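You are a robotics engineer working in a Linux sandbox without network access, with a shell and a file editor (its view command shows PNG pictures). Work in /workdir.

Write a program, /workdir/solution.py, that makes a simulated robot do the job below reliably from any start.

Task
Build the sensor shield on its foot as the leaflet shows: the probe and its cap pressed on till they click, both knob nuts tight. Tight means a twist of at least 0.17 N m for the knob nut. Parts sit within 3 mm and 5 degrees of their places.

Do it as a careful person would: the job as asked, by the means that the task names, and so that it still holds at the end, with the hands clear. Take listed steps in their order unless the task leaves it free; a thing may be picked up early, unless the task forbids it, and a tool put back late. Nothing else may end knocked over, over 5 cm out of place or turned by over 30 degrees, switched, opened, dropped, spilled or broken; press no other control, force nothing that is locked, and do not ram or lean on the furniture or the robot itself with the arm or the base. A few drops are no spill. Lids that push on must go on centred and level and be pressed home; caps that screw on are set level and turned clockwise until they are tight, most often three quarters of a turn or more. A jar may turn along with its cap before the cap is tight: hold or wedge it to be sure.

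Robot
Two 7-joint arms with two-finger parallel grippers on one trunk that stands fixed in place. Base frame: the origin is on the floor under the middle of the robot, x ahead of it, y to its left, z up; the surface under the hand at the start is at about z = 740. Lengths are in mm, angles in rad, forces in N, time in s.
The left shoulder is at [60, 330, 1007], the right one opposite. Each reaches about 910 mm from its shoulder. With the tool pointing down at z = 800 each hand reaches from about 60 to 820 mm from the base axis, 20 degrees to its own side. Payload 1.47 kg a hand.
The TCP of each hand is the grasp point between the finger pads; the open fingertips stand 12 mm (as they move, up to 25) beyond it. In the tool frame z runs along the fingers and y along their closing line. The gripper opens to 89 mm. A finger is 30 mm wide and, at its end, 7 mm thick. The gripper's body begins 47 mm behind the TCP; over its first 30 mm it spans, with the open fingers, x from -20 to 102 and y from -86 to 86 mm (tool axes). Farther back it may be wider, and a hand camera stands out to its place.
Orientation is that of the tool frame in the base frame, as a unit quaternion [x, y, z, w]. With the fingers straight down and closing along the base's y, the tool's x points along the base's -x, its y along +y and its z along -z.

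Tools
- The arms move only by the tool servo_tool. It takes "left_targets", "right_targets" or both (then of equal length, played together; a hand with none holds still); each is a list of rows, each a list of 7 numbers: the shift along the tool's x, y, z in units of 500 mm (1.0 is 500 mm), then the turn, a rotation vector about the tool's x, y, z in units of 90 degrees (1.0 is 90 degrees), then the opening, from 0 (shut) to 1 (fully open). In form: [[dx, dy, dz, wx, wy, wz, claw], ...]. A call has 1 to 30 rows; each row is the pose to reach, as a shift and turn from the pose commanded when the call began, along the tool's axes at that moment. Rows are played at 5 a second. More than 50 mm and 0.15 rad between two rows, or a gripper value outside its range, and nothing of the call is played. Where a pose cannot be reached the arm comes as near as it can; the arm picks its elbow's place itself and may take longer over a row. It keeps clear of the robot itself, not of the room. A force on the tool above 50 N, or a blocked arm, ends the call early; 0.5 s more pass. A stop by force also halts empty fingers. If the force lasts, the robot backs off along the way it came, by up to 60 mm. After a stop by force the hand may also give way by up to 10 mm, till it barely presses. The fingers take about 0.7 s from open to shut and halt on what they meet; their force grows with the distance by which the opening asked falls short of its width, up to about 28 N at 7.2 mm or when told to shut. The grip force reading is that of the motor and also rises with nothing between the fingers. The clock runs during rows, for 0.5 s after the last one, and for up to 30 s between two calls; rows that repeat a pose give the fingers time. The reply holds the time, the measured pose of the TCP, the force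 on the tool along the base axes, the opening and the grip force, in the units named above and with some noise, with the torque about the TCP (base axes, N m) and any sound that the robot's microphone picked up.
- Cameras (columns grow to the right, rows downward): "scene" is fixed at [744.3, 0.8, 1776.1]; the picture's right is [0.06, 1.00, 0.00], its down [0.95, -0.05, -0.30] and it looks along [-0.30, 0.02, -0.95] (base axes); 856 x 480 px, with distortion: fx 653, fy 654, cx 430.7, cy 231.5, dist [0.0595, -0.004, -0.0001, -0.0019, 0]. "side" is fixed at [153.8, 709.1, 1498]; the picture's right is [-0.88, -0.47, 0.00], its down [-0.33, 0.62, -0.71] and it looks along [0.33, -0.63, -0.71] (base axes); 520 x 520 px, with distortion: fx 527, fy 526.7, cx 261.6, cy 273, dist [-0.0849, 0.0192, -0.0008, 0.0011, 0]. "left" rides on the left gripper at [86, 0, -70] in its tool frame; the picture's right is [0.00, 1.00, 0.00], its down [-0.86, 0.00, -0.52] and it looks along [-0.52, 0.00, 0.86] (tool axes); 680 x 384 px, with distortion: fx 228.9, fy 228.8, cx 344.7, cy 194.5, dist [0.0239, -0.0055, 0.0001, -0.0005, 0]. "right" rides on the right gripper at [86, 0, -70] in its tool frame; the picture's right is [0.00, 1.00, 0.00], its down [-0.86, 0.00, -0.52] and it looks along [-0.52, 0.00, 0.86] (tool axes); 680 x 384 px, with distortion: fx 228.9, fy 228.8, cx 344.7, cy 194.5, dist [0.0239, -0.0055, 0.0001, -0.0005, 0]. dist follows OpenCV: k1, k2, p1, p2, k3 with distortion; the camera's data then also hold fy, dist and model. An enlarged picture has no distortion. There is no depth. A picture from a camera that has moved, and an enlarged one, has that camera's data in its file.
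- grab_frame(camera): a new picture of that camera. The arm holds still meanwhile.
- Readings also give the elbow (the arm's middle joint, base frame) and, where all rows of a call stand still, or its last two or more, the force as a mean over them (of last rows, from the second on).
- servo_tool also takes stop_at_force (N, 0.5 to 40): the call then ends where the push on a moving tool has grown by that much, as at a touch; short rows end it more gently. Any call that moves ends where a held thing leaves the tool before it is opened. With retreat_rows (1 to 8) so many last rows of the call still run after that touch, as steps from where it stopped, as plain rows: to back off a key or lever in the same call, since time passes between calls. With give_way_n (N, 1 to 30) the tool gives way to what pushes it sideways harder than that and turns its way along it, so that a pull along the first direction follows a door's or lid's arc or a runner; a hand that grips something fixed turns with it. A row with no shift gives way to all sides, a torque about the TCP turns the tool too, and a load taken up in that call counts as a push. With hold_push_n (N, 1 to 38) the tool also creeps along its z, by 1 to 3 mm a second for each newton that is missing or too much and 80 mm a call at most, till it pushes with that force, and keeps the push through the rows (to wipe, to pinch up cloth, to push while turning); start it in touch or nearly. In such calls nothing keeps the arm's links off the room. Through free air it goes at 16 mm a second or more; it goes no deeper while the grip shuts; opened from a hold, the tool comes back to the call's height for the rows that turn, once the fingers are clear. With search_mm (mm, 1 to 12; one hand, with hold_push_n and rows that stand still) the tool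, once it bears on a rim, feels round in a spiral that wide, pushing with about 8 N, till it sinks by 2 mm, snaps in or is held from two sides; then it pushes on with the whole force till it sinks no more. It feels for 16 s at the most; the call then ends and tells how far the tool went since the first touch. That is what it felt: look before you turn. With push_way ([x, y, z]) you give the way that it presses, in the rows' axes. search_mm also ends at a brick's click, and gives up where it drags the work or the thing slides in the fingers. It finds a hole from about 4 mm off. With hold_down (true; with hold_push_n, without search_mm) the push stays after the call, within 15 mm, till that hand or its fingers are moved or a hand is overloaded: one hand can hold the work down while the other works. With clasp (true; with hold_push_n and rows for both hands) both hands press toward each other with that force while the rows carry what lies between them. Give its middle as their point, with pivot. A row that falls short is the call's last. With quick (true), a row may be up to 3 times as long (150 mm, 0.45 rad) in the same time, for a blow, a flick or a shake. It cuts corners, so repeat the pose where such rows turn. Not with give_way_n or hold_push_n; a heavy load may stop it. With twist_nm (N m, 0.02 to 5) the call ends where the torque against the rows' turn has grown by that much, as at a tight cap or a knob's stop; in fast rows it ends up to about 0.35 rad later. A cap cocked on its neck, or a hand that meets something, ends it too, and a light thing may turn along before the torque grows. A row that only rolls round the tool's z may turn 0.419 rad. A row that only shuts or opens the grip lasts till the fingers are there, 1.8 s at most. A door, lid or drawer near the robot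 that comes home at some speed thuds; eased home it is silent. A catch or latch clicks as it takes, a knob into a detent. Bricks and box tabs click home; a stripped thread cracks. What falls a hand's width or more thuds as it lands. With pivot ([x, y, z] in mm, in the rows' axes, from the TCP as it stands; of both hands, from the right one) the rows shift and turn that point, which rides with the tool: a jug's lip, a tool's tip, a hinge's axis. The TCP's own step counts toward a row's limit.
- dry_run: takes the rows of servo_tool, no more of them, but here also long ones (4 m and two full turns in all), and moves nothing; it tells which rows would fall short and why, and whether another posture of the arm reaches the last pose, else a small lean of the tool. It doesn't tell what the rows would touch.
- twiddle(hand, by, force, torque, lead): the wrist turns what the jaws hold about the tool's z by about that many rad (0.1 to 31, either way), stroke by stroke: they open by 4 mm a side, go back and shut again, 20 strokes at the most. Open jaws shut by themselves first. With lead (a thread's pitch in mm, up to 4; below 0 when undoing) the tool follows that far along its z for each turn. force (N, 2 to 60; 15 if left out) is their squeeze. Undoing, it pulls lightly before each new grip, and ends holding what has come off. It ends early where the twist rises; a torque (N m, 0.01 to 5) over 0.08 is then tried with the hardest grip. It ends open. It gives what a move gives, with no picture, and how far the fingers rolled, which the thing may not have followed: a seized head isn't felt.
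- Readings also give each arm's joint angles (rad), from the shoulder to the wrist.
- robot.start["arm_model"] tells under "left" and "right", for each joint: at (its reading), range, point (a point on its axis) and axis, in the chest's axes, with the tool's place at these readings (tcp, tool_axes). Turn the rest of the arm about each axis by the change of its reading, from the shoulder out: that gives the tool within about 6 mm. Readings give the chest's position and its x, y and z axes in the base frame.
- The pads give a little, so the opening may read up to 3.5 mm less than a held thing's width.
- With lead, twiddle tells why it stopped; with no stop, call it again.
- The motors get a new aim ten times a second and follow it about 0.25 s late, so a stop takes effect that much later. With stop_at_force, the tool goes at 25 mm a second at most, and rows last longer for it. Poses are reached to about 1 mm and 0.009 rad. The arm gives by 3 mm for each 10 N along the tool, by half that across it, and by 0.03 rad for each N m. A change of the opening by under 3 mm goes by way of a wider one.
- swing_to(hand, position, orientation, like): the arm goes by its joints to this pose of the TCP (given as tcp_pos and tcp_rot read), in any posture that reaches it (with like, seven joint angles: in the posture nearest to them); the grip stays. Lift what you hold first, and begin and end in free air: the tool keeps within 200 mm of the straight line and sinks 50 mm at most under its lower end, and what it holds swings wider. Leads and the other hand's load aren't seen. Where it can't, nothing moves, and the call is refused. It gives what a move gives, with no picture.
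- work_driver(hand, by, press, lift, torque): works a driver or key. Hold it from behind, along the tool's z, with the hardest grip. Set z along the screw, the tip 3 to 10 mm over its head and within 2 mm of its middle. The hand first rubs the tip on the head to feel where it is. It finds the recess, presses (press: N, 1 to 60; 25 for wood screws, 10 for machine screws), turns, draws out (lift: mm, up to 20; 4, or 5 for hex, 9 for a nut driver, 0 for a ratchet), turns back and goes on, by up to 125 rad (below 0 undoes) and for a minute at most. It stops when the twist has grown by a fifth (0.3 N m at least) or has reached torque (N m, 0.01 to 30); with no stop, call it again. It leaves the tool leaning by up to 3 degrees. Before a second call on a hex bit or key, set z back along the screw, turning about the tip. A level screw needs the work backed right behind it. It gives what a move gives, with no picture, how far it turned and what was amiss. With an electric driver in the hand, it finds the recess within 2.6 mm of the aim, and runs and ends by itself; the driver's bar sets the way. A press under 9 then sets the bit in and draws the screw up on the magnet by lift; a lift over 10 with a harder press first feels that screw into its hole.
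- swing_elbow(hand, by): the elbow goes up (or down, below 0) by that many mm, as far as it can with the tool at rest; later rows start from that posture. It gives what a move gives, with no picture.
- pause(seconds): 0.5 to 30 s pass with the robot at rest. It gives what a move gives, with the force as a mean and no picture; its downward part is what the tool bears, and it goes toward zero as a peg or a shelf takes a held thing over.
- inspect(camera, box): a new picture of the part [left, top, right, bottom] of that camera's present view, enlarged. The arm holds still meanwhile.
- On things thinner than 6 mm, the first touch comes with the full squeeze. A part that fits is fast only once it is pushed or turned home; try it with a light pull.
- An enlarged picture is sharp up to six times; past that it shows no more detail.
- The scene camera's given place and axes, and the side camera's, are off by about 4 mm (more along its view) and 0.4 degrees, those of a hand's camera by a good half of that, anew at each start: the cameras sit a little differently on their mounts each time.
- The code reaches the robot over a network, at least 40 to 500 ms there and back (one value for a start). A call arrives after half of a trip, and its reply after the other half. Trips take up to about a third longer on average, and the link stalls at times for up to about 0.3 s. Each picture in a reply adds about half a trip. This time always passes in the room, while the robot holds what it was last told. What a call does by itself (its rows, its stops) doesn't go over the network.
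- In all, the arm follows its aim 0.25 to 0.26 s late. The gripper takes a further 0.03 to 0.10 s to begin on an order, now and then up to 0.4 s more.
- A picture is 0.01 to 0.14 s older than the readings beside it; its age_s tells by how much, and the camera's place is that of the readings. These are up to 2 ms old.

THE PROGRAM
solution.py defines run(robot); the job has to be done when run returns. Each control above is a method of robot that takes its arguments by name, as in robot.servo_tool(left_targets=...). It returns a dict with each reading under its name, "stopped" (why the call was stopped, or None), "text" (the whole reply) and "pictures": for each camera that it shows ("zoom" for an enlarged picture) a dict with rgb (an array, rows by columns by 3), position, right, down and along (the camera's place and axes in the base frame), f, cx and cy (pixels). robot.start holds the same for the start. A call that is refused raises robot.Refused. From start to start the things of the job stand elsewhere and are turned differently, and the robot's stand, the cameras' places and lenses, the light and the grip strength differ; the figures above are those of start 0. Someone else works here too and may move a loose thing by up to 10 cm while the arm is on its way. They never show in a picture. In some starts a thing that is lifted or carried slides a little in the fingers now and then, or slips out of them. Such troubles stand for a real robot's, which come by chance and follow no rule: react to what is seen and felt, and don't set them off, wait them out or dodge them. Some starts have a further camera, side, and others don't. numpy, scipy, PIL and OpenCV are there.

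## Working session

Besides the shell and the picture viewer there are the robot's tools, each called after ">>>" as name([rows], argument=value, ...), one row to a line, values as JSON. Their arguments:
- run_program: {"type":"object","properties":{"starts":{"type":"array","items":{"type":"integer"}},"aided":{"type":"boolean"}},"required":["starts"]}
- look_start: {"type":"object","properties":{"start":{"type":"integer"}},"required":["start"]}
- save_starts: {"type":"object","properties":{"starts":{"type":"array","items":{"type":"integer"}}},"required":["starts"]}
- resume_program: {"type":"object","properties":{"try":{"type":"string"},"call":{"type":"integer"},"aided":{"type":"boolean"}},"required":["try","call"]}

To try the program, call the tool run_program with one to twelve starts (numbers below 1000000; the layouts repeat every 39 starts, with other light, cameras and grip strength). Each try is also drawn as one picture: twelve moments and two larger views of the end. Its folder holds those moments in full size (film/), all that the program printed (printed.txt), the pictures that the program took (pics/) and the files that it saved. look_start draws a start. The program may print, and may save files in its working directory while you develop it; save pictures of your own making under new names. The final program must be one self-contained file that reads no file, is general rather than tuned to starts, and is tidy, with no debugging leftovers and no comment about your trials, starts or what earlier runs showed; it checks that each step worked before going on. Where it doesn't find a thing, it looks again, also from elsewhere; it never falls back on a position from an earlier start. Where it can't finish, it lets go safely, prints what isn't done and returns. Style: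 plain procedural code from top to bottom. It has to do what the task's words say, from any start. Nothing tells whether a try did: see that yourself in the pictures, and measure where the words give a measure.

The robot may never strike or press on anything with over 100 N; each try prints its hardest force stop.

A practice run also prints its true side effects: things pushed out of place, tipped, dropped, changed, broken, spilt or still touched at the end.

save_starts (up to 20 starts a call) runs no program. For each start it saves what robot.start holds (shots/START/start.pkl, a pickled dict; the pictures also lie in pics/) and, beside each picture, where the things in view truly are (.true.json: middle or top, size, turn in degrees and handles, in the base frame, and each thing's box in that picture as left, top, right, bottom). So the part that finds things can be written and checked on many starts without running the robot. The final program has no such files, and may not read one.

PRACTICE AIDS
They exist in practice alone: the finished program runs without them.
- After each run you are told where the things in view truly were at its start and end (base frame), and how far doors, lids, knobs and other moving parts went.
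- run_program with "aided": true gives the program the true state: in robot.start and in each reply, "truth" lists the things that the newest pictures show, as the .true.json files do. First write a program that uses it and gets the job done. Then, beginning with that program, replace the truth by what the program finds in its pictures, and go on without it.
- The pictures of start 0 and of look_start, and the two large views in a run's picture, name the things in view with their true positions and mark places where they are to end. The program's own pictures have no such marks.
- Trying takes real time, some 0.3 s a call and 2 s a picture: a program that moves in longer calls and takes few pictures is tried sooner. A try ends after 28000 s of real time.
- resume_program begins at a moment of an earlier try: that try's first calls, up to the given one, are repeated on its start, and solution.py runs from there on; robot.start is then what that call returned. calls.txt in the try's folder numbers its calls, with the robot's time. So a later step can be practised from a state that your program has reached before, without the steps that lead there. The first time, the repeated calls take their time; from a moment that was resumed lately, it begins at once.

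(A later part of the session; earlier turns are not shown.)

```bash
cd /workdir; wc dev/*.py; cat dev/p1_base.py
```

```text
   26   121  1678 dev/col.py
   44   177  2407 dev/dbg.py
   31    80  1563 dev/geo.py
   54   163  2549 dev/lib0.py
   28    79  1407 dev/lib1.py
   22    44   963 dev/m1.py
   21    36  1056 dev/m2.py
   65   161  4137 dev/m3.py
   14    49   732 dev/mont.py
   29    90  1702 dev/off.py
  229  1131  9507 dev/p1_base.py
  329  2102 16506 dev/p2_see.py
  277  1648 13332 dev/p3_map.py
  247  1709 12469 dev/p4_plan.py
   21    85  1289 dev/t_find.py
    9    20   871 dev/t_ik.py
   21   113  1761 dev/t_plan.py
    8    39   591 dev/vm.py
   59   104  3417 dev/x1.py
   35    47  2417 dev/x2.py
    5    10   122 dev/x3.py
   28    72  1318 dev/xh.py
 1602  8080 81794 total
import functools

import cv2
import numpy as np
from scipy import ndimage
from scipy.optimize import least_squares
from scipy.spatial.transform import Rotation

HANDS = ("left", "right")
UP = np.array([0.0, 0.0, 1.0])
TOOL_DOWN = np.diag([-1.0, 1.0, -1.0])
CAMERA_PLACE = np.array([86.0, 0.0, -70.0])
CAMERA_AXES = np.array([[0.0, -0.8558, -0.5173], [1.0, 0.0, 0.0], [0.0, -0.5173, 0.8558]])
FULL_OPENING = 89.0
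TABLE_Z = 740.0
MAT_Z = 751.0

world = {}


class Trouble(Exception):
    """A step did not go as it should."""


# ---------------------------------------------------------------- geometry

def unit(v):
    return v / np.linalg.norm(v, axis=-1, keepdims=True)


def heading(degrees):
    return np.array([np.cos(np.radians(degrees)), np.sin(np.radians(degrees)), 0.0])


def bearing(v):
    return float(np.degrees(np.arctan2(v[1], v[0])))


def turn(rotation_vector):
    return Rotation.from_rotvec(rotation_vector).as_matrix()


def turn_between(a, b):
    """Rotation vector, in the base frame, that takes the axes a to the axes b."""
    return Rotation.from_matrix(b @ a.T).as_rotvec()


def attitude(yaw, tilt=0.0):
    """Tool axes: fingers down, camera facing along yaw; a positive tilt raises the camera's side."""
    return Rotation.from_euler("ZY", [yaw, tilt], degrees=True).as_matrix() @ TOOL_DOWN


# ---------------------------------------------------------------- kinematics

def forward(hand, joints):
    """Tool place, tool axes and Jacobian at the given joint angles."""
    model = world["robot"].start["arm_model"][hand]
    axes, shift = np.eye(3), np.array(world["chest position"])
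    points, spins = [], []
    steps = turn(np.array(model["axis"]) * (joints - model["at"])[:, None])
    for point, axis, step in zip(np.array(model["point"]), model["axis"], steps):
        points.append(axes @ point + shift)
        spins.append(axes @ axis)
        shift = shift + axes @ (point - step @ point)
        axes = axes @ step
    place = axes @ model["tcp"] + shift
    jacobian = np.vstack([np.cross(spins, place - np.array(points)).T, 300 * np.array(spins).T])
    return place, axes @ np.array(model["tool_axes"]).T, jacobian


def shoulder(hand):
    return np.array(world["robot"].start["arm_model"][hand]["point"][0]) + world["chest position"]


def posture(hand, place, axes):
    """Elbow-up joint angles for a tool pose, clear of the joints' limits, or None."""
    side = 1.0 if hand == "right" else -1.0
    flange = place - 247 * axes[:, 2] - shoulder(hand)
    if np.linalg.norm(flange) > 722:
        return None
    azimuth = bearing(flange)
    roll = (bearing(np.cross(axes[:, 1], UP)) - azimuth) % 360
    lean = np.arctan2(axes[:, 2] @ heading(azimuth), -axes[2, 2])
    joints = np.array([side * np.radians(azimuth), 0.2, 0.0, 1.8, 0.0, 1.3 - lean, side * np.radians(180 - roll)])
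    for step in range(60):
        now, now_axes, jacobian = forward(hand, joints)
        miss = np.r_[place - now, 300 * turn_between(now_axes, axes)]
        if np.linalg.norm(miss) < 0.3 and step > 8:
            low, high = np.array(world["robot"].start["arm_model"][hand]["range"]).T
            return joints if min((joints - low).min(), (high - joints).min()) > 0.12 and joints[3] > 0.5 else None
        inverse = jacobian.T @ np.linalg.inv(jacobian @ jacobian.T + 100 * np.eye(6))
        pull = -0.3 * joints * [0, 0, 1, 0, 0.3, 0, 0] * (step < 12)
        change = inverse @ (miss - jacobian @ pull) + pull
        joints = joints + change / max(1.0, np.abs(change).max() / 0.3)
    return None


# ---------------------------------------------------------------- motion

def call(control, **arguments):
    """Run one control of the robot and keep its readings."""
    try:
        reply = getattr(world["robot"], control)(**arguments)
    except world["robot"].Refused as refusal:
        raise Trouble(f"{control} was refused: {refusal}") from refusal
    world.update((name, value) for name, value in reply.items() if name.startswith(HANDS + ("chest",)))
    return reply


def reading(hand):
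    return np.array(world[hand + "_tcp_pos"]), Rotation.from_quat(world[hand + "_tcp_rot"]).as_matrix()


def tool(hand):
    """The tool's pose: the reading, corrected by what the last picture told of the hand's camera."""
    place, axes = reading(hand)
    return place + world[hand]["offset"], axes


def opening(hand):
    return world[hand + "_width"]


def slide(hand, place=None, axes=None, width=None, step=45.0, rest=0, **options):
    """Move the tool in a straight line, with the fingers at a width in mm."""
    arm = world[hand]
    if width is not None:
        arm["claw"] = float(np.clip(width / FULL_OPENING, 0, 1))
    start, start_axes = arm["aim"]
    goal = start if place is None else place - arm["offset"]
    goal_axes = start_axes if axes is None else axes
    shift, twist = start_axes.T @ (goal - start), start_axes.T @ turn_between(start_axes, goal_axes)
    count = int(np.clip(np.ceil(max(np.linalg.norm(shift) / step, np.linalg.norm(twist) / 0.14)), 1, 30 - rest))
    shares = np.minimum(np.arange(1, count + rest + 1) / count, 1.0)
    rows = [np.r_[shift * share / 500, twist * share / (np.pi / 2), arm["claw"]].tolist() for share in shares]
    reply = call("servo_tool", **{hand + "_targets": rows}, **options)
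    arm["aim"] = reading(hand) if reply["stopped"] or "hold_push_n" in options else (goal, goal_axes)
    return reply


def nudge(hand, shift, spin=np.zeros(3), **options):
    """Move the tool by a shift and a turn from where it was last sent."""
    place, axes = world[hand]["aim"]
    return slide(hand, place + world[hand]["offset"] + shift, turn(spin) @ axes, **options)


def settle(hand, place, axes, within):
    """Take up what the arm falls short of a pose."""
    for _ in range(5):
        now, now_axes = tool(hand)
        spin = turn_between(now_axes, axes)
        miss = place - now + np.cross(spin, 25 * axes[:, 2])
        if np.linalg.norm(miss * [1, 1, 0.6]) < within and np.linalg.norm(spin) < 0.012:
            return
        if nudge(hand, 0.7 * (place - now), 0.6 * spin, stop_at_force=6)["stopped"]:
            return


def swing(hand, place, axes):
    """Go by the joints, through free air, to a pose in the elbow-up posture."""
    arm = world[hand]
    joints = posture(hand, place, axes)
    if joints is None:
        raise Trouble(f"the {hand} hand cannot reach {place.round()}")
    goal = place - arm["offset"]
    reply = call("swing_to", hand=hand, position=goal.tolist(),
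                 orientation=Rotation.from_matrix(axes).as_quat().tolist(), like=joints.tolist())
    arm["aim"] = reading(hand) if reply["stopped"] else (goal, axes)
    return reply


def begin(robot):
    world.clear()
    world.update(robot.start, robot=robot)
    for hand in HANDS:
        world[hand] = {"aim": reading(hand), "offset": np.zeros(3), "claw": 1.0, "mount": np.zeros(6),
                       "bias": np.zeros(3), "held": None, "parked": False}


# ---------------------------------------------------------------- cameras

def project(view, points):
    """Pixels of base-frame points in a view."""
    local = (points - view["position"]) @ view["axes"]
    plane = local[..., :2] / np.maximum(local[..., 2:], 1.0)
    if "dist" in view:
        square = np.minimum((plane ** 2).sum(-1, keepdims=True), 3.5)
        plane = plane * (1 + view["dist"][0] * square + view["dist"][1] * square ** 2)
    return plane * view["f"] + [view["cx"], view["cy"]]


def sight(view, pixels):
    """Directions of the rays through pixels of an enlarged view."""
    plane = (np.asarray(pixels) - [view["cx"], view["cy"]]) / view["f"]
    return unit(np.concatenate([plane, np.ones_like(plane[..., :1])], -1) @ view["axes"].T)


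def at_height(view, pixels, z):
    rays = sight(view, pixels)
    return view["position"] + rays * (z - view["position"][2]) / rays[..., 2:]


def mounted(hand, picture, mount=None, bias=None):
    """A picture as a view, with the camera's pose corrected for its mount and for the arm's bias."""
    mount, bias = (world[hand]["mount"], world[hand]["bias"]) if mount is None else (mount, bias)
    axes = np.column_stack([picture["right"], picture["down"], picture["along"]])
    tool_axes = axes @ CAMERA_AXES.T
    return dict(picture, position=picture["position"] + axes @ mount[:3] - bias, axes=axes @ turn(mount[3:] / 1000),
                tool=(picture["position"] - tool_axes @ CAMERA_PLACE - bias, tool_axes), picture=picture, hand=hand)


def enlarge(hand, box):
    """An enlarged view from a hand's camera; the camera's place also tells the tool's pose."""
    view = mounted(hand, call("inspect", camera=hand, box=[float(edge) for edge in box])["pictures"]["zoom"])
    world[hand]["offset"] = view["tool"][0] - reading(hand)[0]
    return view


def look_at(hand, points, margin):
    """An enlarged view that holds the given points with a margin in mm round them."""
    lens = world["robot"].start["pictures"][hand]
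    place, axes = tool(hand)
    view = dict(lens, position=place + axes @ CAMERA_PLACE, axes=axes @ CAMERA_AXES)
    points = np.atleast_2d(points)
    pixels = project(view, (points[:, None] + margin * np.vstack([np.eye(3), -np.eye(3)])).reshape(-1, 3))
    size = np.array(lens["rgb"].shape[1::-1], float)
    half = size * np.clip((np.ptp(pixels, axis=0) / size).max(), 1 / 6, 1.0) / 2
    middle = np.clip((pixels.min(0) + pixels.max(0)) / 2, half, size - half)
    return enlarge(hand, np.r_[middle - half, middle + half])
```

```bash
cd /workdir; cat dev/p2_see.py
```

```text
# ---------------------------------------------------------------- shapes

ROD_SPAN = 37.0
ROD_TOP = 118.0
HOLES = [(ROD_SPAN, 3.45), (-ROD_SPAN, 3.45)]

# Each part is round: (height, radius) corners of its profile, then further rims as (height, offset, radius).
SHAPES = {
    "spacer": ([(0, 7), (16, 7)], [(0, 0, 3.45), (16, 0, 3.45)]),
    "nut": ([(0, 8), (3.5, 8), (3.5, 11.6), (18, 11.6)], [(0, 0, 3.1), (18, 0, 3.1)]),
    "probe": ([(0, 8), (26, 8), (26, 5.5), (33.5, 5.5), (33.5, 1.6), (48, 1.6)], []),
    "cap": ([(0, 9.4), (27, 9.4)], [(0, 0, 6)]),
    "ring": ([(0, 58), (14, 47), (14, 24.7), (24, 24.7)], [(24, 0, 22.2)] + [(14, *hole) for hole in HOLES]),
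    "roof": ([(0, 58), (13.5, 47), (13.5, 8), (26.5, 8)], [(13.5, *hole) for hole in HOLES]),
    "foot": ([(0, 60), (16, 60), (16, 11), (23, 11)], [(23, 0, 8.5)]),
    "socket": ([(-7, 11), (0, 11)], [(0, 0, 8.5)]),
    "rod": ([(-20, 3), (-2, 3), (0, 2)], []),
}
LARGE = ("ring", "roof", "foot")


def length(kind):
    return max(height for height, _ in SHAPES[kind][0])


def radius(kind):
    return max(across for _, across in SHAPES[kind][0])


def standing(kind, base, yaw=0.0):
    """A part by its base's middle and its axes: along its holes, across them, and from its base to its top."""
    return {"kind": kind, "base": np.array(base, float), "axes": turn(np.radians(yaw) * UP)}


def lying(kind, middle, yaw):
    axis = heading(yaw)
    return {"kind": kind, "base": middle - axis * length(kind) / 2,
            "axes": np.column_stack([-UP, np.cross(UP, axis), axis])}


def middle(part):
    return part["base"] + part["axes"][:, 2] * length(part["kind"]) / 2


def upright(part):
    return part["axes"][2, 2] > 0.7


def moved(part, move):
    """The part shifted, and turned about its middle."""
    spin = turn(move[3:])
    return dict(part, base=middle(part) + move[:3] + spin @ (part["base"] - middle(part)), axes=spin @ part["axes"])


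def outline(part, eye):
    """Points on the edges of a part that show from a place, and the edges' directions there."""
    corners, rims = SHAPES[part["kind"]]
    eye = (eye - part["base"]) @ part["axes"]
    points, along = [], []
    for height, offset, across in [(height, 0, across) for height, across in corners if height > -20] + rims:
        angles = np.linspace(0, 2 * np.pi, int(np.clip(4 * across, 16, 56)), endpoint=False)
        points.append(np.column_stack([offset + across * np.cos(angles), across * np.sin(angles), height + 0 * angles]))
        along.append(np.column_stack([-np.sin(angles), np.cos(angles), 0 * angles]))
    for (low, across), (high, across_high) in zip(corners, corners[1:]):
        if across == across_high and np.hypot(*eye[:2]) > 1.2 * across:
            heights = np.arange(low + 0.5, high, 1.5)
            for side in (1, -1):
                angle = np.arctan2(eye[1], eye[0]) + side * np.arccos(across / np.hypot(*eye[:2]))
                points.append([[across * np.cos(angle), across * np.sin(angle), height] for height in heights])
                along.append(np.tile(UP, (len(heights), 1)))
    points, along = np.vstack(points), np.vstack(along)
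    way = points + unit(eye - points) * np.array([0.7, 1.5, 3, 6, 10, 16, 25])[:, None, None]
    heights, radii = np.transpose(corners)
    solid = np.interp(way[..., 2], heights + np.linspace(-0.12, 0.12, len(corners)), radii, left=0, right=0)
    shown = (np.hypot(way[..., 0], way[..., 1]) > solid - 0.1).all(0)
    return part["base"] + points[shown] @ part["axes"].T, along[shown] @ part["axes"].T


# ---------------------------------------------------------------- matching shapes to pictures

def sample(image, pixels):
    """Values of an image at pixels given in rows and columns of any number; zero outside it."""
    flat = np.clip(pixels.reshape(-1, 2), -9, 9999).astype(np.float32)
    padded = np.vstack([flat, np.zeros((-len(flat) % 1024, 2), np.float32)]).reshape(-1, 1024, 2)
    values = cv2.remap(image, padded, None, cv2.INTER_LINEAR)
    return values.reshape((-1,) + image.shape[2:])[:len(flat)].reshape(pixels.shape[:-1] + image.shape[2:])


def in_sight(view, points):
    pixels = project(view, points)
    return ((pixels > 1) & (pixels < np.array(view["rgb"].shape[1::-1]) - 2)).all(-1)


def pixel_size(view, point):
    return float((point - view["position"]) @ view["axes"][:, 2] / view["f"])


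def edge_field(view, level):
    """The direction of the picture's edges (as a doubled angle), whatever their contrast, blurred by level."""
    fields = view["picture"].setdefault("edges", {})
    if 0 not in fields:
        tone = cv2.GaussianBlur(np.log(view["rgb"].astype(np.float32) + 12), (0, 0), 1.0)
        tone = tone @ np.array([[0.33, 1.5, 0], [0.34, -1.5, -1.5], [0.33, 0, 1.5]], np.float32)
        across, down = cv2.Sobel(tone, -1, 1, 0) / 8, cv2.Sobel(tone, -1, 0, 1) / 8
        peak = cv2.dilate((across ** 2 + down ** 2).sum(-1), np.ones((5, 5), np.uint8)) + 0.015 ** 2
        fields[0] = np.dstack([(across ** 2 - down ** 2).sum(-1), 2 * (across * down).sum(-1)]) / peak[..., None]
    if level not in fields:
        fields[level] = cv2.GaussianBlur(fields[0], (0, 0), 2 ** (level / 2) * 0.6)
    return fields[level]


def evidence(view, part, moves, level=0):
    """For points of a part's outline: how well the picture's edges run along it after each of some small
    moves (from -1 to 1), the share of the outline that each point stands for, and its pixel."""
    points, along = outline(part, view["position"])
    shown = in_sight(view, points)
    if shown.mean() < 0.5:
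        return np.zeros((len(moves), 1)), np.ones(1), np.zeros((1, 2))
    points, along = points[shown], along[shown]
    pixels = project(view, points)
    steps = project(view, points + 0.1 * along) - pixels + 1e-9
    (x, y), shares = unit(steps).T, np.linalg.norm(steps, axis=1)
    places = (points - middle(part)) @ turn(moves[:, 3:]).transpose(0, 2, 1) + middle(part) + moves[:, None, :3]
    field = sample(edge_field(view, level), project(view, places))
    return field[..., 0] * (y * y - x * x) - field[..., 1] * 2 * x * y, shares / shares.sum(), pixels


def fit(view, part, freedoms, rounds=9, pull=0.0):
    """Move a part, by up to each of the given moves either way, to where its edges agree best with a view."""
    freedoms = np.array(freedoms, float)
    count = {1: 15, 2: 5, 3: 4}.get(len(freedoms), 2)
    grid = np.stack(np.meshgrid(*[np.arange(-count, count + 1) / count] * len(freedoms)), -1).reshape(-1, len(freedoms))
    sweep = np.linalg.norm(freedoms[:, :3], axis=1) + np.linalg.norm(freedoms[:, 3:], axis=1) * radius(part["kind"])
    spacing = sweep.max() / count / max(pixel_size(view, middle(part)), 0.02)
    total = np.zeros(len(freedoms))
    for _ in range(rounds):
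        level = int(np.clip(np.round(2 * np.log2(spacing)), 0, 8))
        values, shares, _ = evidence(view, part, grid @ freedoms, level)
        scores = values @ shares
        best = np.argmax(scores - pull * abs(scores.max()) * ((total + grid) ** 2).sum(1))
        part, total = moved(part, grid[best] @ freedoms), total + grid[best]
        if spacing < 0.4:
            break
        grid, spacing = grid * 0.4, spacing * 0.4
    return dict(part, score=float(scores[best]))


def level_moves(reach, twist=0.0):
    """The freedoms of a part that rests on a level surface."""
    return [[reach, 0, 0, 0, 0, 0], [0, reach, 0, 0, 0, 0]] + [[0, 0, 0, 0, 0, np.radians(twist)]] * (twist > 0)


# ---------------------------------------------------------------- colours

def green(rgb):
    rgb = rgb + 4.0
    return (rgb[..., 1] > 1.1 * rgb[..., 0]) & (rgb[..., 1] > 1.04 * rgb[..., 2])


def materials(view):
    """Masks of the materials in a view, told apart by their colour against the mat's in the same camera."""
    if "materials" not in view["picture"]:
        tone = np.log((cv2.GaussianBlur(view["rgb"].astype(np.float32), (0, 0), 1.2) + 4) / world[view["hand"]]["mat colour"])
        red, blue = tone[..., 0] - tone[..., 1] - 0.30, tone[..., 2] - tone[..., 1] - 0.18
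        warm, pink, light = 0.66 * red - 0.75 * blue, 0.75 * red + 0.66 * blue, tone.mean(-1)
        mat = (pink < -0.22) & (warm < 0.12)
        grey = ~mat & (warm < 0.15)
        brown = warm > 0.48
        beige = ~(mat | grey | brown) & (pink < -0.05)
        masks = {"mat": mat, "wood": ~(mat | grey | brown | beige), "beige": beige, "brown": brown,
                 "grey": grey | (light < -0.9) & ~mat, "dark": light < -0.45, "white": grey & (light > 0.2)}
        view["picture"]["materials"] = {name: mask.astype(np.float32) for name, mask in masks.items()}
    return view["picture"]["materials"]


def silhouette(view, part, grown=0.0):
    """A mask of the pixels that a part covers."""
    mask = np.zeros(view["rgb"].shape[:2], np.uint8)
    corners = SHAPES[part["kind"]][0]
    circle = np.array([heading(angle) for angle in range(0, 360, 12)])
    for ends in zip(corners, corners[1:]):
        points = np.vstack([circle * (across + grown) + UP * (height + side * grown)
                            for (height, across), side in zip(ends, (-1, 1))])
        pixels = np.clip(project(view, part["base"] + points @ part["axes"].T), -3000, 3000)
        cv2.fillConvexPoly(mask, cv2.convexHull(pixels.round().astype(np.int32)), 1)
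    return mask > 0


# ---------------------------------------------------------------- finding parts

MAP_CORNER = np.array([0.0, -800.0])
MAP_SIZE = (1100, 1600)
COLOURS = {"spacer": "grey", "nut": "grey", "probe": "beige", "cap": "brown", "ring": "white", "roof": "white", "foot": "grey"}


def cells(points):
    """Indices into the maps of the table, which have a cell for each mm."""
    index = np.clip(np.rint(points[..., :2] - MAP_CORNER), 0, np.array(MAP_SIZE) - 1).astype(int)
    return index[..., 0], index[..., 1]


def plane(z, step=1):
    x, y = np.mgrid[0:MAP_SIZE[0]:step, 0:MAP_SIZE[1]:step].astype(np.float32)
    return np.dstack([x + MAP_CORNER[0], y + MAP_CORNER[1], np.full_like(x, z)])


def surface(point):
    return MAT_Z if world["mat"][cells(point)] else TABLE_Z


def blobs(view, material, inner, outer, least):
    """Places where a material fills a band of radii but not a wider band, seen from above."""
    points = plane(MAT_Z + 5, 2)
    pixels = project(view, points)
    shown = in_sight(view, points).astype(np.float32)
    mask = cv2.morphologyEx(sample(materials(view)[material], pixels), cv2.MORPH_CLOSE, np.ones((5, 5), np.uint8)) * shown
    distance = 2 * np.hypot(*np.mgrid[-(outer[1] // 2):outer[1] // 2 + 1, -(outer[1] // 2):outer[1] // 2 + 1])
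    shares = []
    for low, high in (inner, outer):
        band = ((distance >= low) & (distance <= high)).astype(np.float32)
        seen = cv2.filter2D(shown, -1, band / band.sum())
        shares.append(cv2.filter2D(mask, -1, band / band.sum()) / np.maximum(seen, 0.6))
    response = cv2.GaussianBlur(shares[0] - shares[1], (0, 0), 1.2)
    peaks = (response > least) & (response >= cv2.dilate(response, np.ones((inner[1] + 1,) * 2, np.uint8)))
    return pixels[peaks]


def resting(view, pixel, height):
    """The point on a pixel's ray that is a given height over the mat or the table."""
    point = at_height(view, pixel, MAT_Z + height)
    return at_height(view, pixel, surface(point) + height)


def rated(view, part):
    """The part with a rating of how its edges show all round, and of its colour against that round it."""
    masks, inside = materials(view), silhouette(view, part, -0.7)
    around = silhouette(view, part, 3.5) & ~silhouette(view, part, 1.2)
    values, shares, pixels = evidence(view, part, np.zeros((1, 6)), 1)
    if not inside.any() or not around.any() or len(shares) < 10:
        return dict(part, rating=0.0)
    sector = np.digitize(np.arctan2(*(pixels - shares @ pixels).T), np.linspace(-np.pi, np.pi, 7)[1:-1])
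    sectors = np.sort(np.bincount(sector, values[0] * shares, 6) / (np.bincount(sector, shares, 6) + 1e-3))
    colour = masks[COLOURS[part["kind"]]]
    rating = (values[0] @ shares + sectors[:2].mean()) / 2 * min(1.0, colour[inside].mean() + 0.25) * (1 - 0.6 * colour[around].mean())
    if part["kind"] == "nut":
        rating *= min(1.0, masks["dark"][inside].mean() + 0.4)
    if part["kind"] in LARGE:
        core = silhouette(view, dict(part, kind="socket", base=part["base"] + 15 * UP))
        hollow = (masks["mat"] + masks["wood"])[core].sum() > 0.3 * core.sum()
        rating *= 1.0 if hollow == (part["kind"] == "ring") else 0.5
    whole = in_sight(view, outline(part, view["position"])[0]).mean()
    return dict(part, rating=float(rating * whole ** 0.5), grain=pixel_size(view, middle(part)) / whole ** 4)


def small_part(view, pixel, kind):
    """The best reading of a blob as a small part of one kind, standing or lying."""
    base = resting(view, pixel, length(kind) * 0.45) - UP * length(kind) * 0.45
    readings = [fit(view, standing(kind, base), level_moves(7))]
    centre = resting(view, pixel, radius(kind))
    trials = [fit(view, lying(kind, centre + heading(yaw) * 9 * (kind == "probe"), yaw), level_moves(5), 1)
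              for yaw in range(0, 180 if kind == "spacer" else 360, 20)]
    for trial in sorted(trials, key=lambda trial: -trial["score"])[:2 if kind == "spacer" else 4]:
        readings.append(fit(view, trial, level_moves(2, 14)))
    return max((rated(view, reading) for reading in readings), key=lambda reading: reading["rating"])


def hole_line(view, part):
    """A ring or the roof turned about its axis to where its holes show."""
    angles = np.radians(np.arange(0, 360))
    circle = np.column_stack([np.cos(angles), np.sin(angles), 0 * angles]) * ROD_SPAN + 13 * UP
    pixels = project(view, part["base"] + circle @ part["axes"].T)
    light = sample(view["rgb"].astype(np.float32), pixels).mean(-1)
    dip = np.maximum(ndimage.grey_closing(light, 25, mode="wrap") - light, 0)
    best = np.argmax(ndimage.gaussian_filter1d(dip[:180] + dip[180:], 3, mode="wrap"))
    return moved(part, np.r_[0, 0, 0, part["axes"][:, 2] * angles[best]])


def large_part(view, pixel, kind):
    """The best reading of a blob as a ring, the roof or the foot."""
    part = fit(view, standing(kind, resting(view, pixel, 8) - UP * 8), level_moves(10))
    if kind != "foot":
        part = fit(view, hole_line(view, part), level_moves(1.5, 3))
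    return rated(view, part)


def find_parts(view):
    """All the parts that show in a view."""
    if "parts" not in view:
        found = [large_part(view, pixel, kind) for pixel in blobs(view, "grey", (30, 52), (64, 72), 0.45) for kind in LARGE]
        for material in ("grey", "beige", "brown"):
            for pixel in blobs(view, material, (0, 6), (17, 21), 0.42):
                found += [small_part(view, pixel, kind) for kind in COLOURS if COLOURS[kind] == material and kind not in LARGE]
        view["parts"] = distinct(sorted((part for part in found if part["rating"] > 0.13), key=lambda part: -part["rating"]))
    return view["parts"]


def overlap(part, other):
    apart = np.linalg.norm((middle(part) - middle(other))[:2])
    return apart < 0.8 * (radius(part["kind"]) + radius(other["kind"]))


def distinct(parts):
    """Of parts that take up the same place, the first."""
    kept = []
    for part in parts:
        if not any(overlap(part, other) for other in kept):
            kept.append(part)
    return kept


def map_mat(views):
    """Find the mat: its colour in each camera, and its outline."""
    points, mat = plane(MAT_Z), np.zeros(MAP_SIZE, bool)
    for view in views:
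        mat |= green(sample(view["rgb"], project(view, points)))
    labels = ndimage.label(ndimage.binary_opening(mat, np.ones((9, 9))))[0]
    if labels.max() == 0:
        raise Trouble("the mat is not in sight")
    mat = labels == np.bincount(labels[labels > 0]).argmax()
    for hand in {view["hand"] for view in views}:
        colours = [sample(view["rgb"], project(view, points[mat][::50])) for view in views if view["hand"] == hand]
        colours = np.vstack(colours)
        world[hand]["mat colour"] = np.median(colours[green(colours)], axis=0).astype(np.float32) + 4
    centre, size, angle = cv2.minAreaRect(np.argwhere(mat.T).astype(np.float32))
    corners = cv2.boxPoints((centre, (size[0] + 6, size[1] + 6), angle))
    world["mat"] = cv2.fillConvexPoly(np.zeros(MAP_SIZE, np.uint8), corners.round().astype(np.int32), 1) > 0
    world["mat limits"] = corners.min(0)[::-1] + MAP_CORNER, corners.max(0)[::-1] + MAP_CORNER
```

```bash
cd /workdir; cat dev/p3_map.py
```

```text
# ---------------------------------------------------------------- the table as a height map

def disc(size):
    return cv2.getStructuringElement(cv2.MORPH_ELLIPSE, (size, size))


def seen_as(views, mask_of, z):
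    """The cells that show in some view as a given mask, taken at one height."""
    points = plane(z)
    return np.any([sample(mask_of(view).astype(np.float32), project(view, points)) > 0.5 for view in views], axis=0)


def part_pixels(view):
    masks = [silhouette(view, part, 2.0) for part in find_parts(view) if part["rating"] > 0.21]
    return np.any(masks + [np.zeros(view["rgb"].shape[:2], bool)], axis=0)


def open_ground(view):
    return materials(view)["wood"] + materials(view)["mat"] + part_pixels(view) > 0


def peg_pixels(view):
    return (materials(view)["mat"] + materials(view)["grey"] + part_pixels(view)) == 0


def map_ground(views):
    """Heights of all that is no part: table, mat, the mat's pegs, and whatever stands round the mat."""
    mat, (low, high) = world["mat"].astype(np.uint8), world["mat limits"]
    ground = np.where(mat, MAT_Z, TABLE_Z).astype(np.float32)
    pegs = seen_as(views, peg_pixels, MAT_Z + 5) & ~seen_as(views, lambda view: materials(view)["mat"], MAT_Z + 5)
    ground[ndimage.binary_opening(pegs & (cv2.erode(mat, disc(17)) > 0), np.ones((2, 2)))] = MAT_Z + 10
    x, y, _ = plane(0).transpose(2, 0, 1)
    beside = (y < low[1]) | (y > high[1])
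    taken = np.where(beside, ~seen_as(views, open_ground, TABLE_Z + 80), ~seen_as(views, open_ground, TABLE_Z))
    taken = ndimage.binary_fill_holes(cv2.morphologyEx((taken & (x > low[0])).astype(np.uint8), cv2.MORPH_CLOSE, disc(15)))
    taken = (cv2.morphologyEx(taken.astype(np.uint8), cv2.MORPH_OPEN, disc(41)) > 0) & (cv2.dilate(mat, disc(29)) == 0)
    ground[taken] = TABLE_Z + np.where(beside, 88, np.minimum(60 + 3.5 * np.cumsum(taken, axis=0), 260))[taken]
    ground[np.hypot(x, y) < 110] = 1100
    world["ground"] = ground


def paint(heights, part):
    """Raise a height map to the top of a part."""
    reach = int(radius(part["kind"]) + length(part["kind"]) / 2) + 2
    x, y = cells(middle(part))
    window = heights[max(x - reach, 0):x + reach, max(y - reach, 0):y + reach]
    steps = np.indices(window.shape).transpose(1, 2, 0) + [max(x - reach, 0), max(y - reach, 0)] + MAP_CORNER - part["base"][:2]
    corners = np.array(SHAPES[part["kind"]][0], float)
    if upright(part):
        across = np.linalg.norm(steps, axis=-1)
        rim = np.maximum.accumulate(corners[::-1, 1]) + 1e-3 * np.arange(len(corners))
        top = np.interp(across, rim, corners[::-1, 0], right=-999)
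    else:
        along, across = steps @ part["axes"][:2, 2], steps @ np.cross(UP, part["axes"][:, 2])[:2]
        thickness = np.interp(along, *corners.T, left=0, right=0)
        top = np.where(abs(across) < thickness, np.sqrt(abs(thickness ** 2 - across ** 2)), -999)
    np.maximum(window, part["base"][2] + top, out=window, casting="unsafe")


def rods(foot):
    return [standing("rod", foot["base"] + side * ROD_SPAN * foot["axes"][:, 0] + ROD_TOP * UP) for side in (1, -1)]


def height_map(*without):
    """The heights of everything but some parts, with a narrow and with a wide margin round each thing."""
    heights = world["ground"].copy()
    for part in world["parts"] + world["built"] + world["rods"]:
        if not any(part is other for other in without):
            paint(heights, part)
    return [cv2.dilate(heights, disc(size)) for size in (5, 13)]


# ---------------------------------------------------------------- the hand among the things

def fingertip(width):
    """How far the fingertips stand beyond the TCP."""
    return float(np.interp(width, [0, 14, 31, 50, 67, 89], [24.4, 25.1, 25.1, 23.0, 19.8, 12.5]))


def box_points(x, y, z, spacing):
    """Points on the faces of a box."""
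    ticks = [np.linspace(low, high, int((high - low) / spacing) + 2) for low, high in (x, y, z)]
    points = np.stack(np.meshgrid(*ticks), -1).reshape(-1, 3)
    return points[((points == points.min(0)) | (points == points.max(0))).any(1)]


@functools.cache
def hand_points(width):
    """Points on the gripper, its camera and the wrist, in the tool's axes."""
    gap, tip = width / 2, fingertip(width)
    finger = [box_points((-15, 15), (gap, gap + 7), (tip - 40, tip), 3.5),
              box_points((-10, 10), (gap + 7, gap + 14), (tip - 48, tip - 7), 5)]
    finger += [box_points((-13, 13), (gap + out, gap + out + 8), (tip - 40 - 0.55 * out, tip - 35 - 0.55 * out), 6)
               for out in range(14, 48, 8)]
    finger = np.vstack(finger)
    body = [box_points((-23, 23), (-54, 54), (-80, -45), 6), box_points((-38, 38), (-54, 54), (-150, -80), 9),
            box_points((-55, -30), (-19, 19), (-118, -75), 7), box_points((68, 106), (-24, 24), (-95, -55), 7),
            box_points((38, 68), (-8, 8), (-125, -85), 7), box_points((-60, 60), (-60, 60), (-300, -150), 25)]
    return np.vstack([finger, finger * [1, -1, 1]] + body)


def load_points(held):
    """Points on a held part, in the tool's axes."""
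    circle = np.array([heading(angle) for angle in range(0, 360, 10)])
    points = np.vstack([circle * across + height * UP for height, across in SHAPES[held["kind"]][0]])
    return held["base"] + points @ held["axes"].T


def headroom(heights, points, place, axes):
    """How far points that ride with the tool could go down from a pose before they touch something."""
    points = place + points @ axes.T
    return float((points[:, 2] - heights[cells(points)]).min())


def raised(place, height):
    return np.array([place[0], place[1], max(place[2], height)])


def route(hand, place, axes, height):
    """Poses along the way to a pose, with both ends raised to a height; None where that is out of reach."""
    start, start_axes = tool(hand)
    first = np.array(world[hand + "_joint angles"]) if height <= start[2] else posture(hand, raised(start, height), start_axes)
    last = posture(hand, raised(place, height), axes)
    if first is None or last is None:
        return None
    return [forward(hand, first + share * (last - first))[:2] for share in np.linspace(0, 1, 25)]


def travel(hand, place, axes):
    """Bring the tool to a pose over everything on the table: up as far as needed, across, and down."""
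    arm = world[hand]
    heights = cv2.dilate(height_map()[1], np.ones((25, 25), np.uint8))
    points = hand_points(round(opening(hand)))
    if arm["held"]:
        points = np.vstack([points, load_points(arm["held"])])
    best, best_room = None, -np.inf
    for height in np.arange(min(tool(hand)[0][2], place[2]), 1180, 20):
        poses = route(hand, place, axes, height)
        room = min(headroom(heights, points, *pose) for pose in poses) if poses else -np.inf
        if room > best_room + 3:
            best, best_room = height, room
        if best_room > 22:
            break
    if best is None:
        raise Trouble(f"the {hand} hand finds no way to {place.round()}")
    arm["parked"] = False
    replies = [slide(hand, raised(tool(hand)[0], best))] if best > tool(hand)[0][2] + 1 else []
    if not any(reply["stopped"] for reply in replies):
        replies.append(swing(hand, raised(place, best), axes))
    if best > place[2] + 1 and not any(reply["stopped"] for reply in replies):
        replies.append(slide(hand, place, axes))
    if any(reply["stopped"] for reply in replies) or np.linalg.norm(tool(hand)[0] - place) > 8:
        raise Trouble(f"the {hand} hand did not get to {place.round()}")


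def park(hand):
    """Take a hand out to its own side, clear of the other."""
    if not world[hand]["parked"]:
        side = 1 if hand == "left" else -1
        travel(hand, shoulder(hand) + 350 * heading(side * 45) + 20 * UP, attitude(side * 135))
        world[hand]["parked"] = True


def make_way_for(hand):
    park(HANDS[1 - HANDS.index(hand)])


# ---------------------------------------------------------------- looking round

def overview(hand, point):
    """A wide view of the table round a point, from well above it."""
    make_way_for(hand)
    away = (point - shoulder(hand)) * [1, 1, 0]
    place = raised(point - unit(away) * (np.linalg.norm(away) - np.clip(np.linalg.norm(away), 290, 640)), 1000)
    yaw = max(0, bearing(away) + 20) if hand == "left" else min(0, bearing(away) - 20)
    slide(hand, width=FULL_OPENING) if opening(hand) < 80 else None
    travel(hand, place, attitude(yaw))
    return enlarge(hand, [133, 0, 547, 234])


def survey():
    """Wide views that cover the mat and the table round it."""
    low, high = world["mat limits"]
    points = [np.array([high[0] + x, (low[1] + high[1]) / 2 + y, MAT_Z])
              for x, y in ((-250, -330), (-60, -330), (-60, 0), (-250, 0), (-250, 330), (-60, 330))]
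    return [overview("right" if point[1] < 0 else "left", point) for point in points]


def loose_parts(view):
    """The parts in a view that lie on the mat or the table."""
    return [part for part in find_parts(view) if part["kind"] != "foot" and part["rating"] > 0.17
            and world["ground"][cells(middle(part))] < MAT_Z + 20
            and np.linalg.norm((middle(part) - world["built"][0]["base"])[:2]) > radius("foot") + radius(part["kind"]) - 4]


def take_stock(views):
    """List the loose parts anew from some views."""
    parts = [part for view in views for part in loose_parts(view)]
    world["parts"] = distinct(sorted(parts, key=lambda part: -part["rating"] / part["grain"] ** 0.3))


def find_foot(views):
    """The foot, turned to where its rods show."""
    feet = [(part, view) for view in views for part in find_parts(view) if part["kind"] == "foot" and part["rating"] > 0.25]
    if not feet:
        raise Trouble("the foot is not in sight")
    base = max(feet, key=lambda found: found[0]["rating"])[0]["base"]
    return max((standing("foot", base, yaw) for yaw in range(0, 180, 5)), key=lambda foot: sum(
        fit(view, rod, level_moves(4), 2)["score"] for rod in rods(foot) for _, view in feet))


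def foot_views(hand, foot):
    """Views of the socket and the rods from all round."""
    make_way_for(hand)
    centre, views = foot["base"] + 80 * UP, []
    for index, angle in enumerate(range(30, 360, 60)):
        for tilt in ((0, -20, 35), (35, 0, -20), (-20, 0, 35))[index % 3]:
            axes = attitude(bearing(centre - shoulder(hand)) + angle, tilt)
            ray = axes @ unit(np.array([-0.35, 0, 1]))
            place = centre - axes @ CAMERA_PLACE - ray * (110 - axes[2] @ -CAMERA_PLACE) / -ray[2]
            if posture(hand, place, axes) is not None and headroom(height_map()[1], hand_points(89), place, axes) > 20:
                travel(hand, place, axes)
                views.append(look_at(hand, [rod["base"] for rod in rods(foot)] + [foot["base"] + 20 * UP], 18))
                break
    return views


def calibrate(hand, views, foot):
    """Find how a hand's camera sits on its mount, and the foot's pose as that hand has it."""
    def landmarks(values):
        posed = standing("foot", foot["base"] + values[6:9], bearing(foot["axes"][:, 0]) + values[9])
        return [dict(posed, kind="socket", base=posed["base"] + 23 * UP)] + rods(posed)

    def misses(values):
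        marks = landmarks(values)
        errors = []
        for picture, index, pixel in matches:
            view, point = mounted(hand, picture, values[:6], np.zeros(3)), marks[index]["base"]
            errors += list((project(view, point) - pixel) * pixel_size(view, point) / 0.15)
        return np.r_[errors, values / [3, 3, 3, 6, 6, 6, 10, 10, 3, 10]]

    values = np.zeros(10)
    for reach in (9.0, 4.0, 1.5):
        matches = []
        for view in (mounted(hand, view["picture"], values[:6], np.zeros(3)) for view in views):
            for index, mark in enumerate(landmarks(values)):
                mark = fit(view, mark, level_moves(reach))
                if mark["score"] > 0.15:
                    matches.append((view["picture"], index, project(view, mark["base"])))
        values = least_squares(misses, values, loss="soft_l1" if reach > 5 else "cauchy", f_scale=2.0).x
    if (abs(misses(values)[:-10].reshape(-1, 2)).max(1) < 4).sum() < 8:
        raise Trouble(f"the {hand} camera cannot make out the rods")
    world[hand]["mount"] = values[:6]
    return standing("foot", foot["base"] + values[6:9], bearing(foot["axes"][:, 0]) + values[9])


def get_bearings():
    """Map the table, calibrate both cameras on the foot, and list the parts."""
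    world.update(parts=[], built=[], rods=[], ground=np.full(MAP_SIZE, 900, np.float32))
    map_mat([mounted(hand, world["pictures"][hand]) for hand in HANDS])
    views = survey()
    map_mat(views)
    foot = find_foot(views)
    map_ground(views)
    world.update(built=[foot], rods=rods(foot))
    feet = {hand: calibrate(hand, foot_views(hand, foot), foot) for hand in HANDS}
    yaw = np.mean([bearing(posed["axes"][:, 0] @ foot["axes"]) for posed in feet.values()]) + bearing(foot["axes"][:, 0])
    foot = standing("foot", [*feet["left"]["base"][:2], MAT_Z], yaw)
    for hand in HANDS:
        world[hand]["bias"] = feet[hand]["base"] - foot["base"]
    world.update(built=[foot], rods=rods(foot))
    views = [mounted(view["hand"], view["picture"]) for view in views]
    map_mat(views)
    map_ground(views)
    take_stock(views)
```

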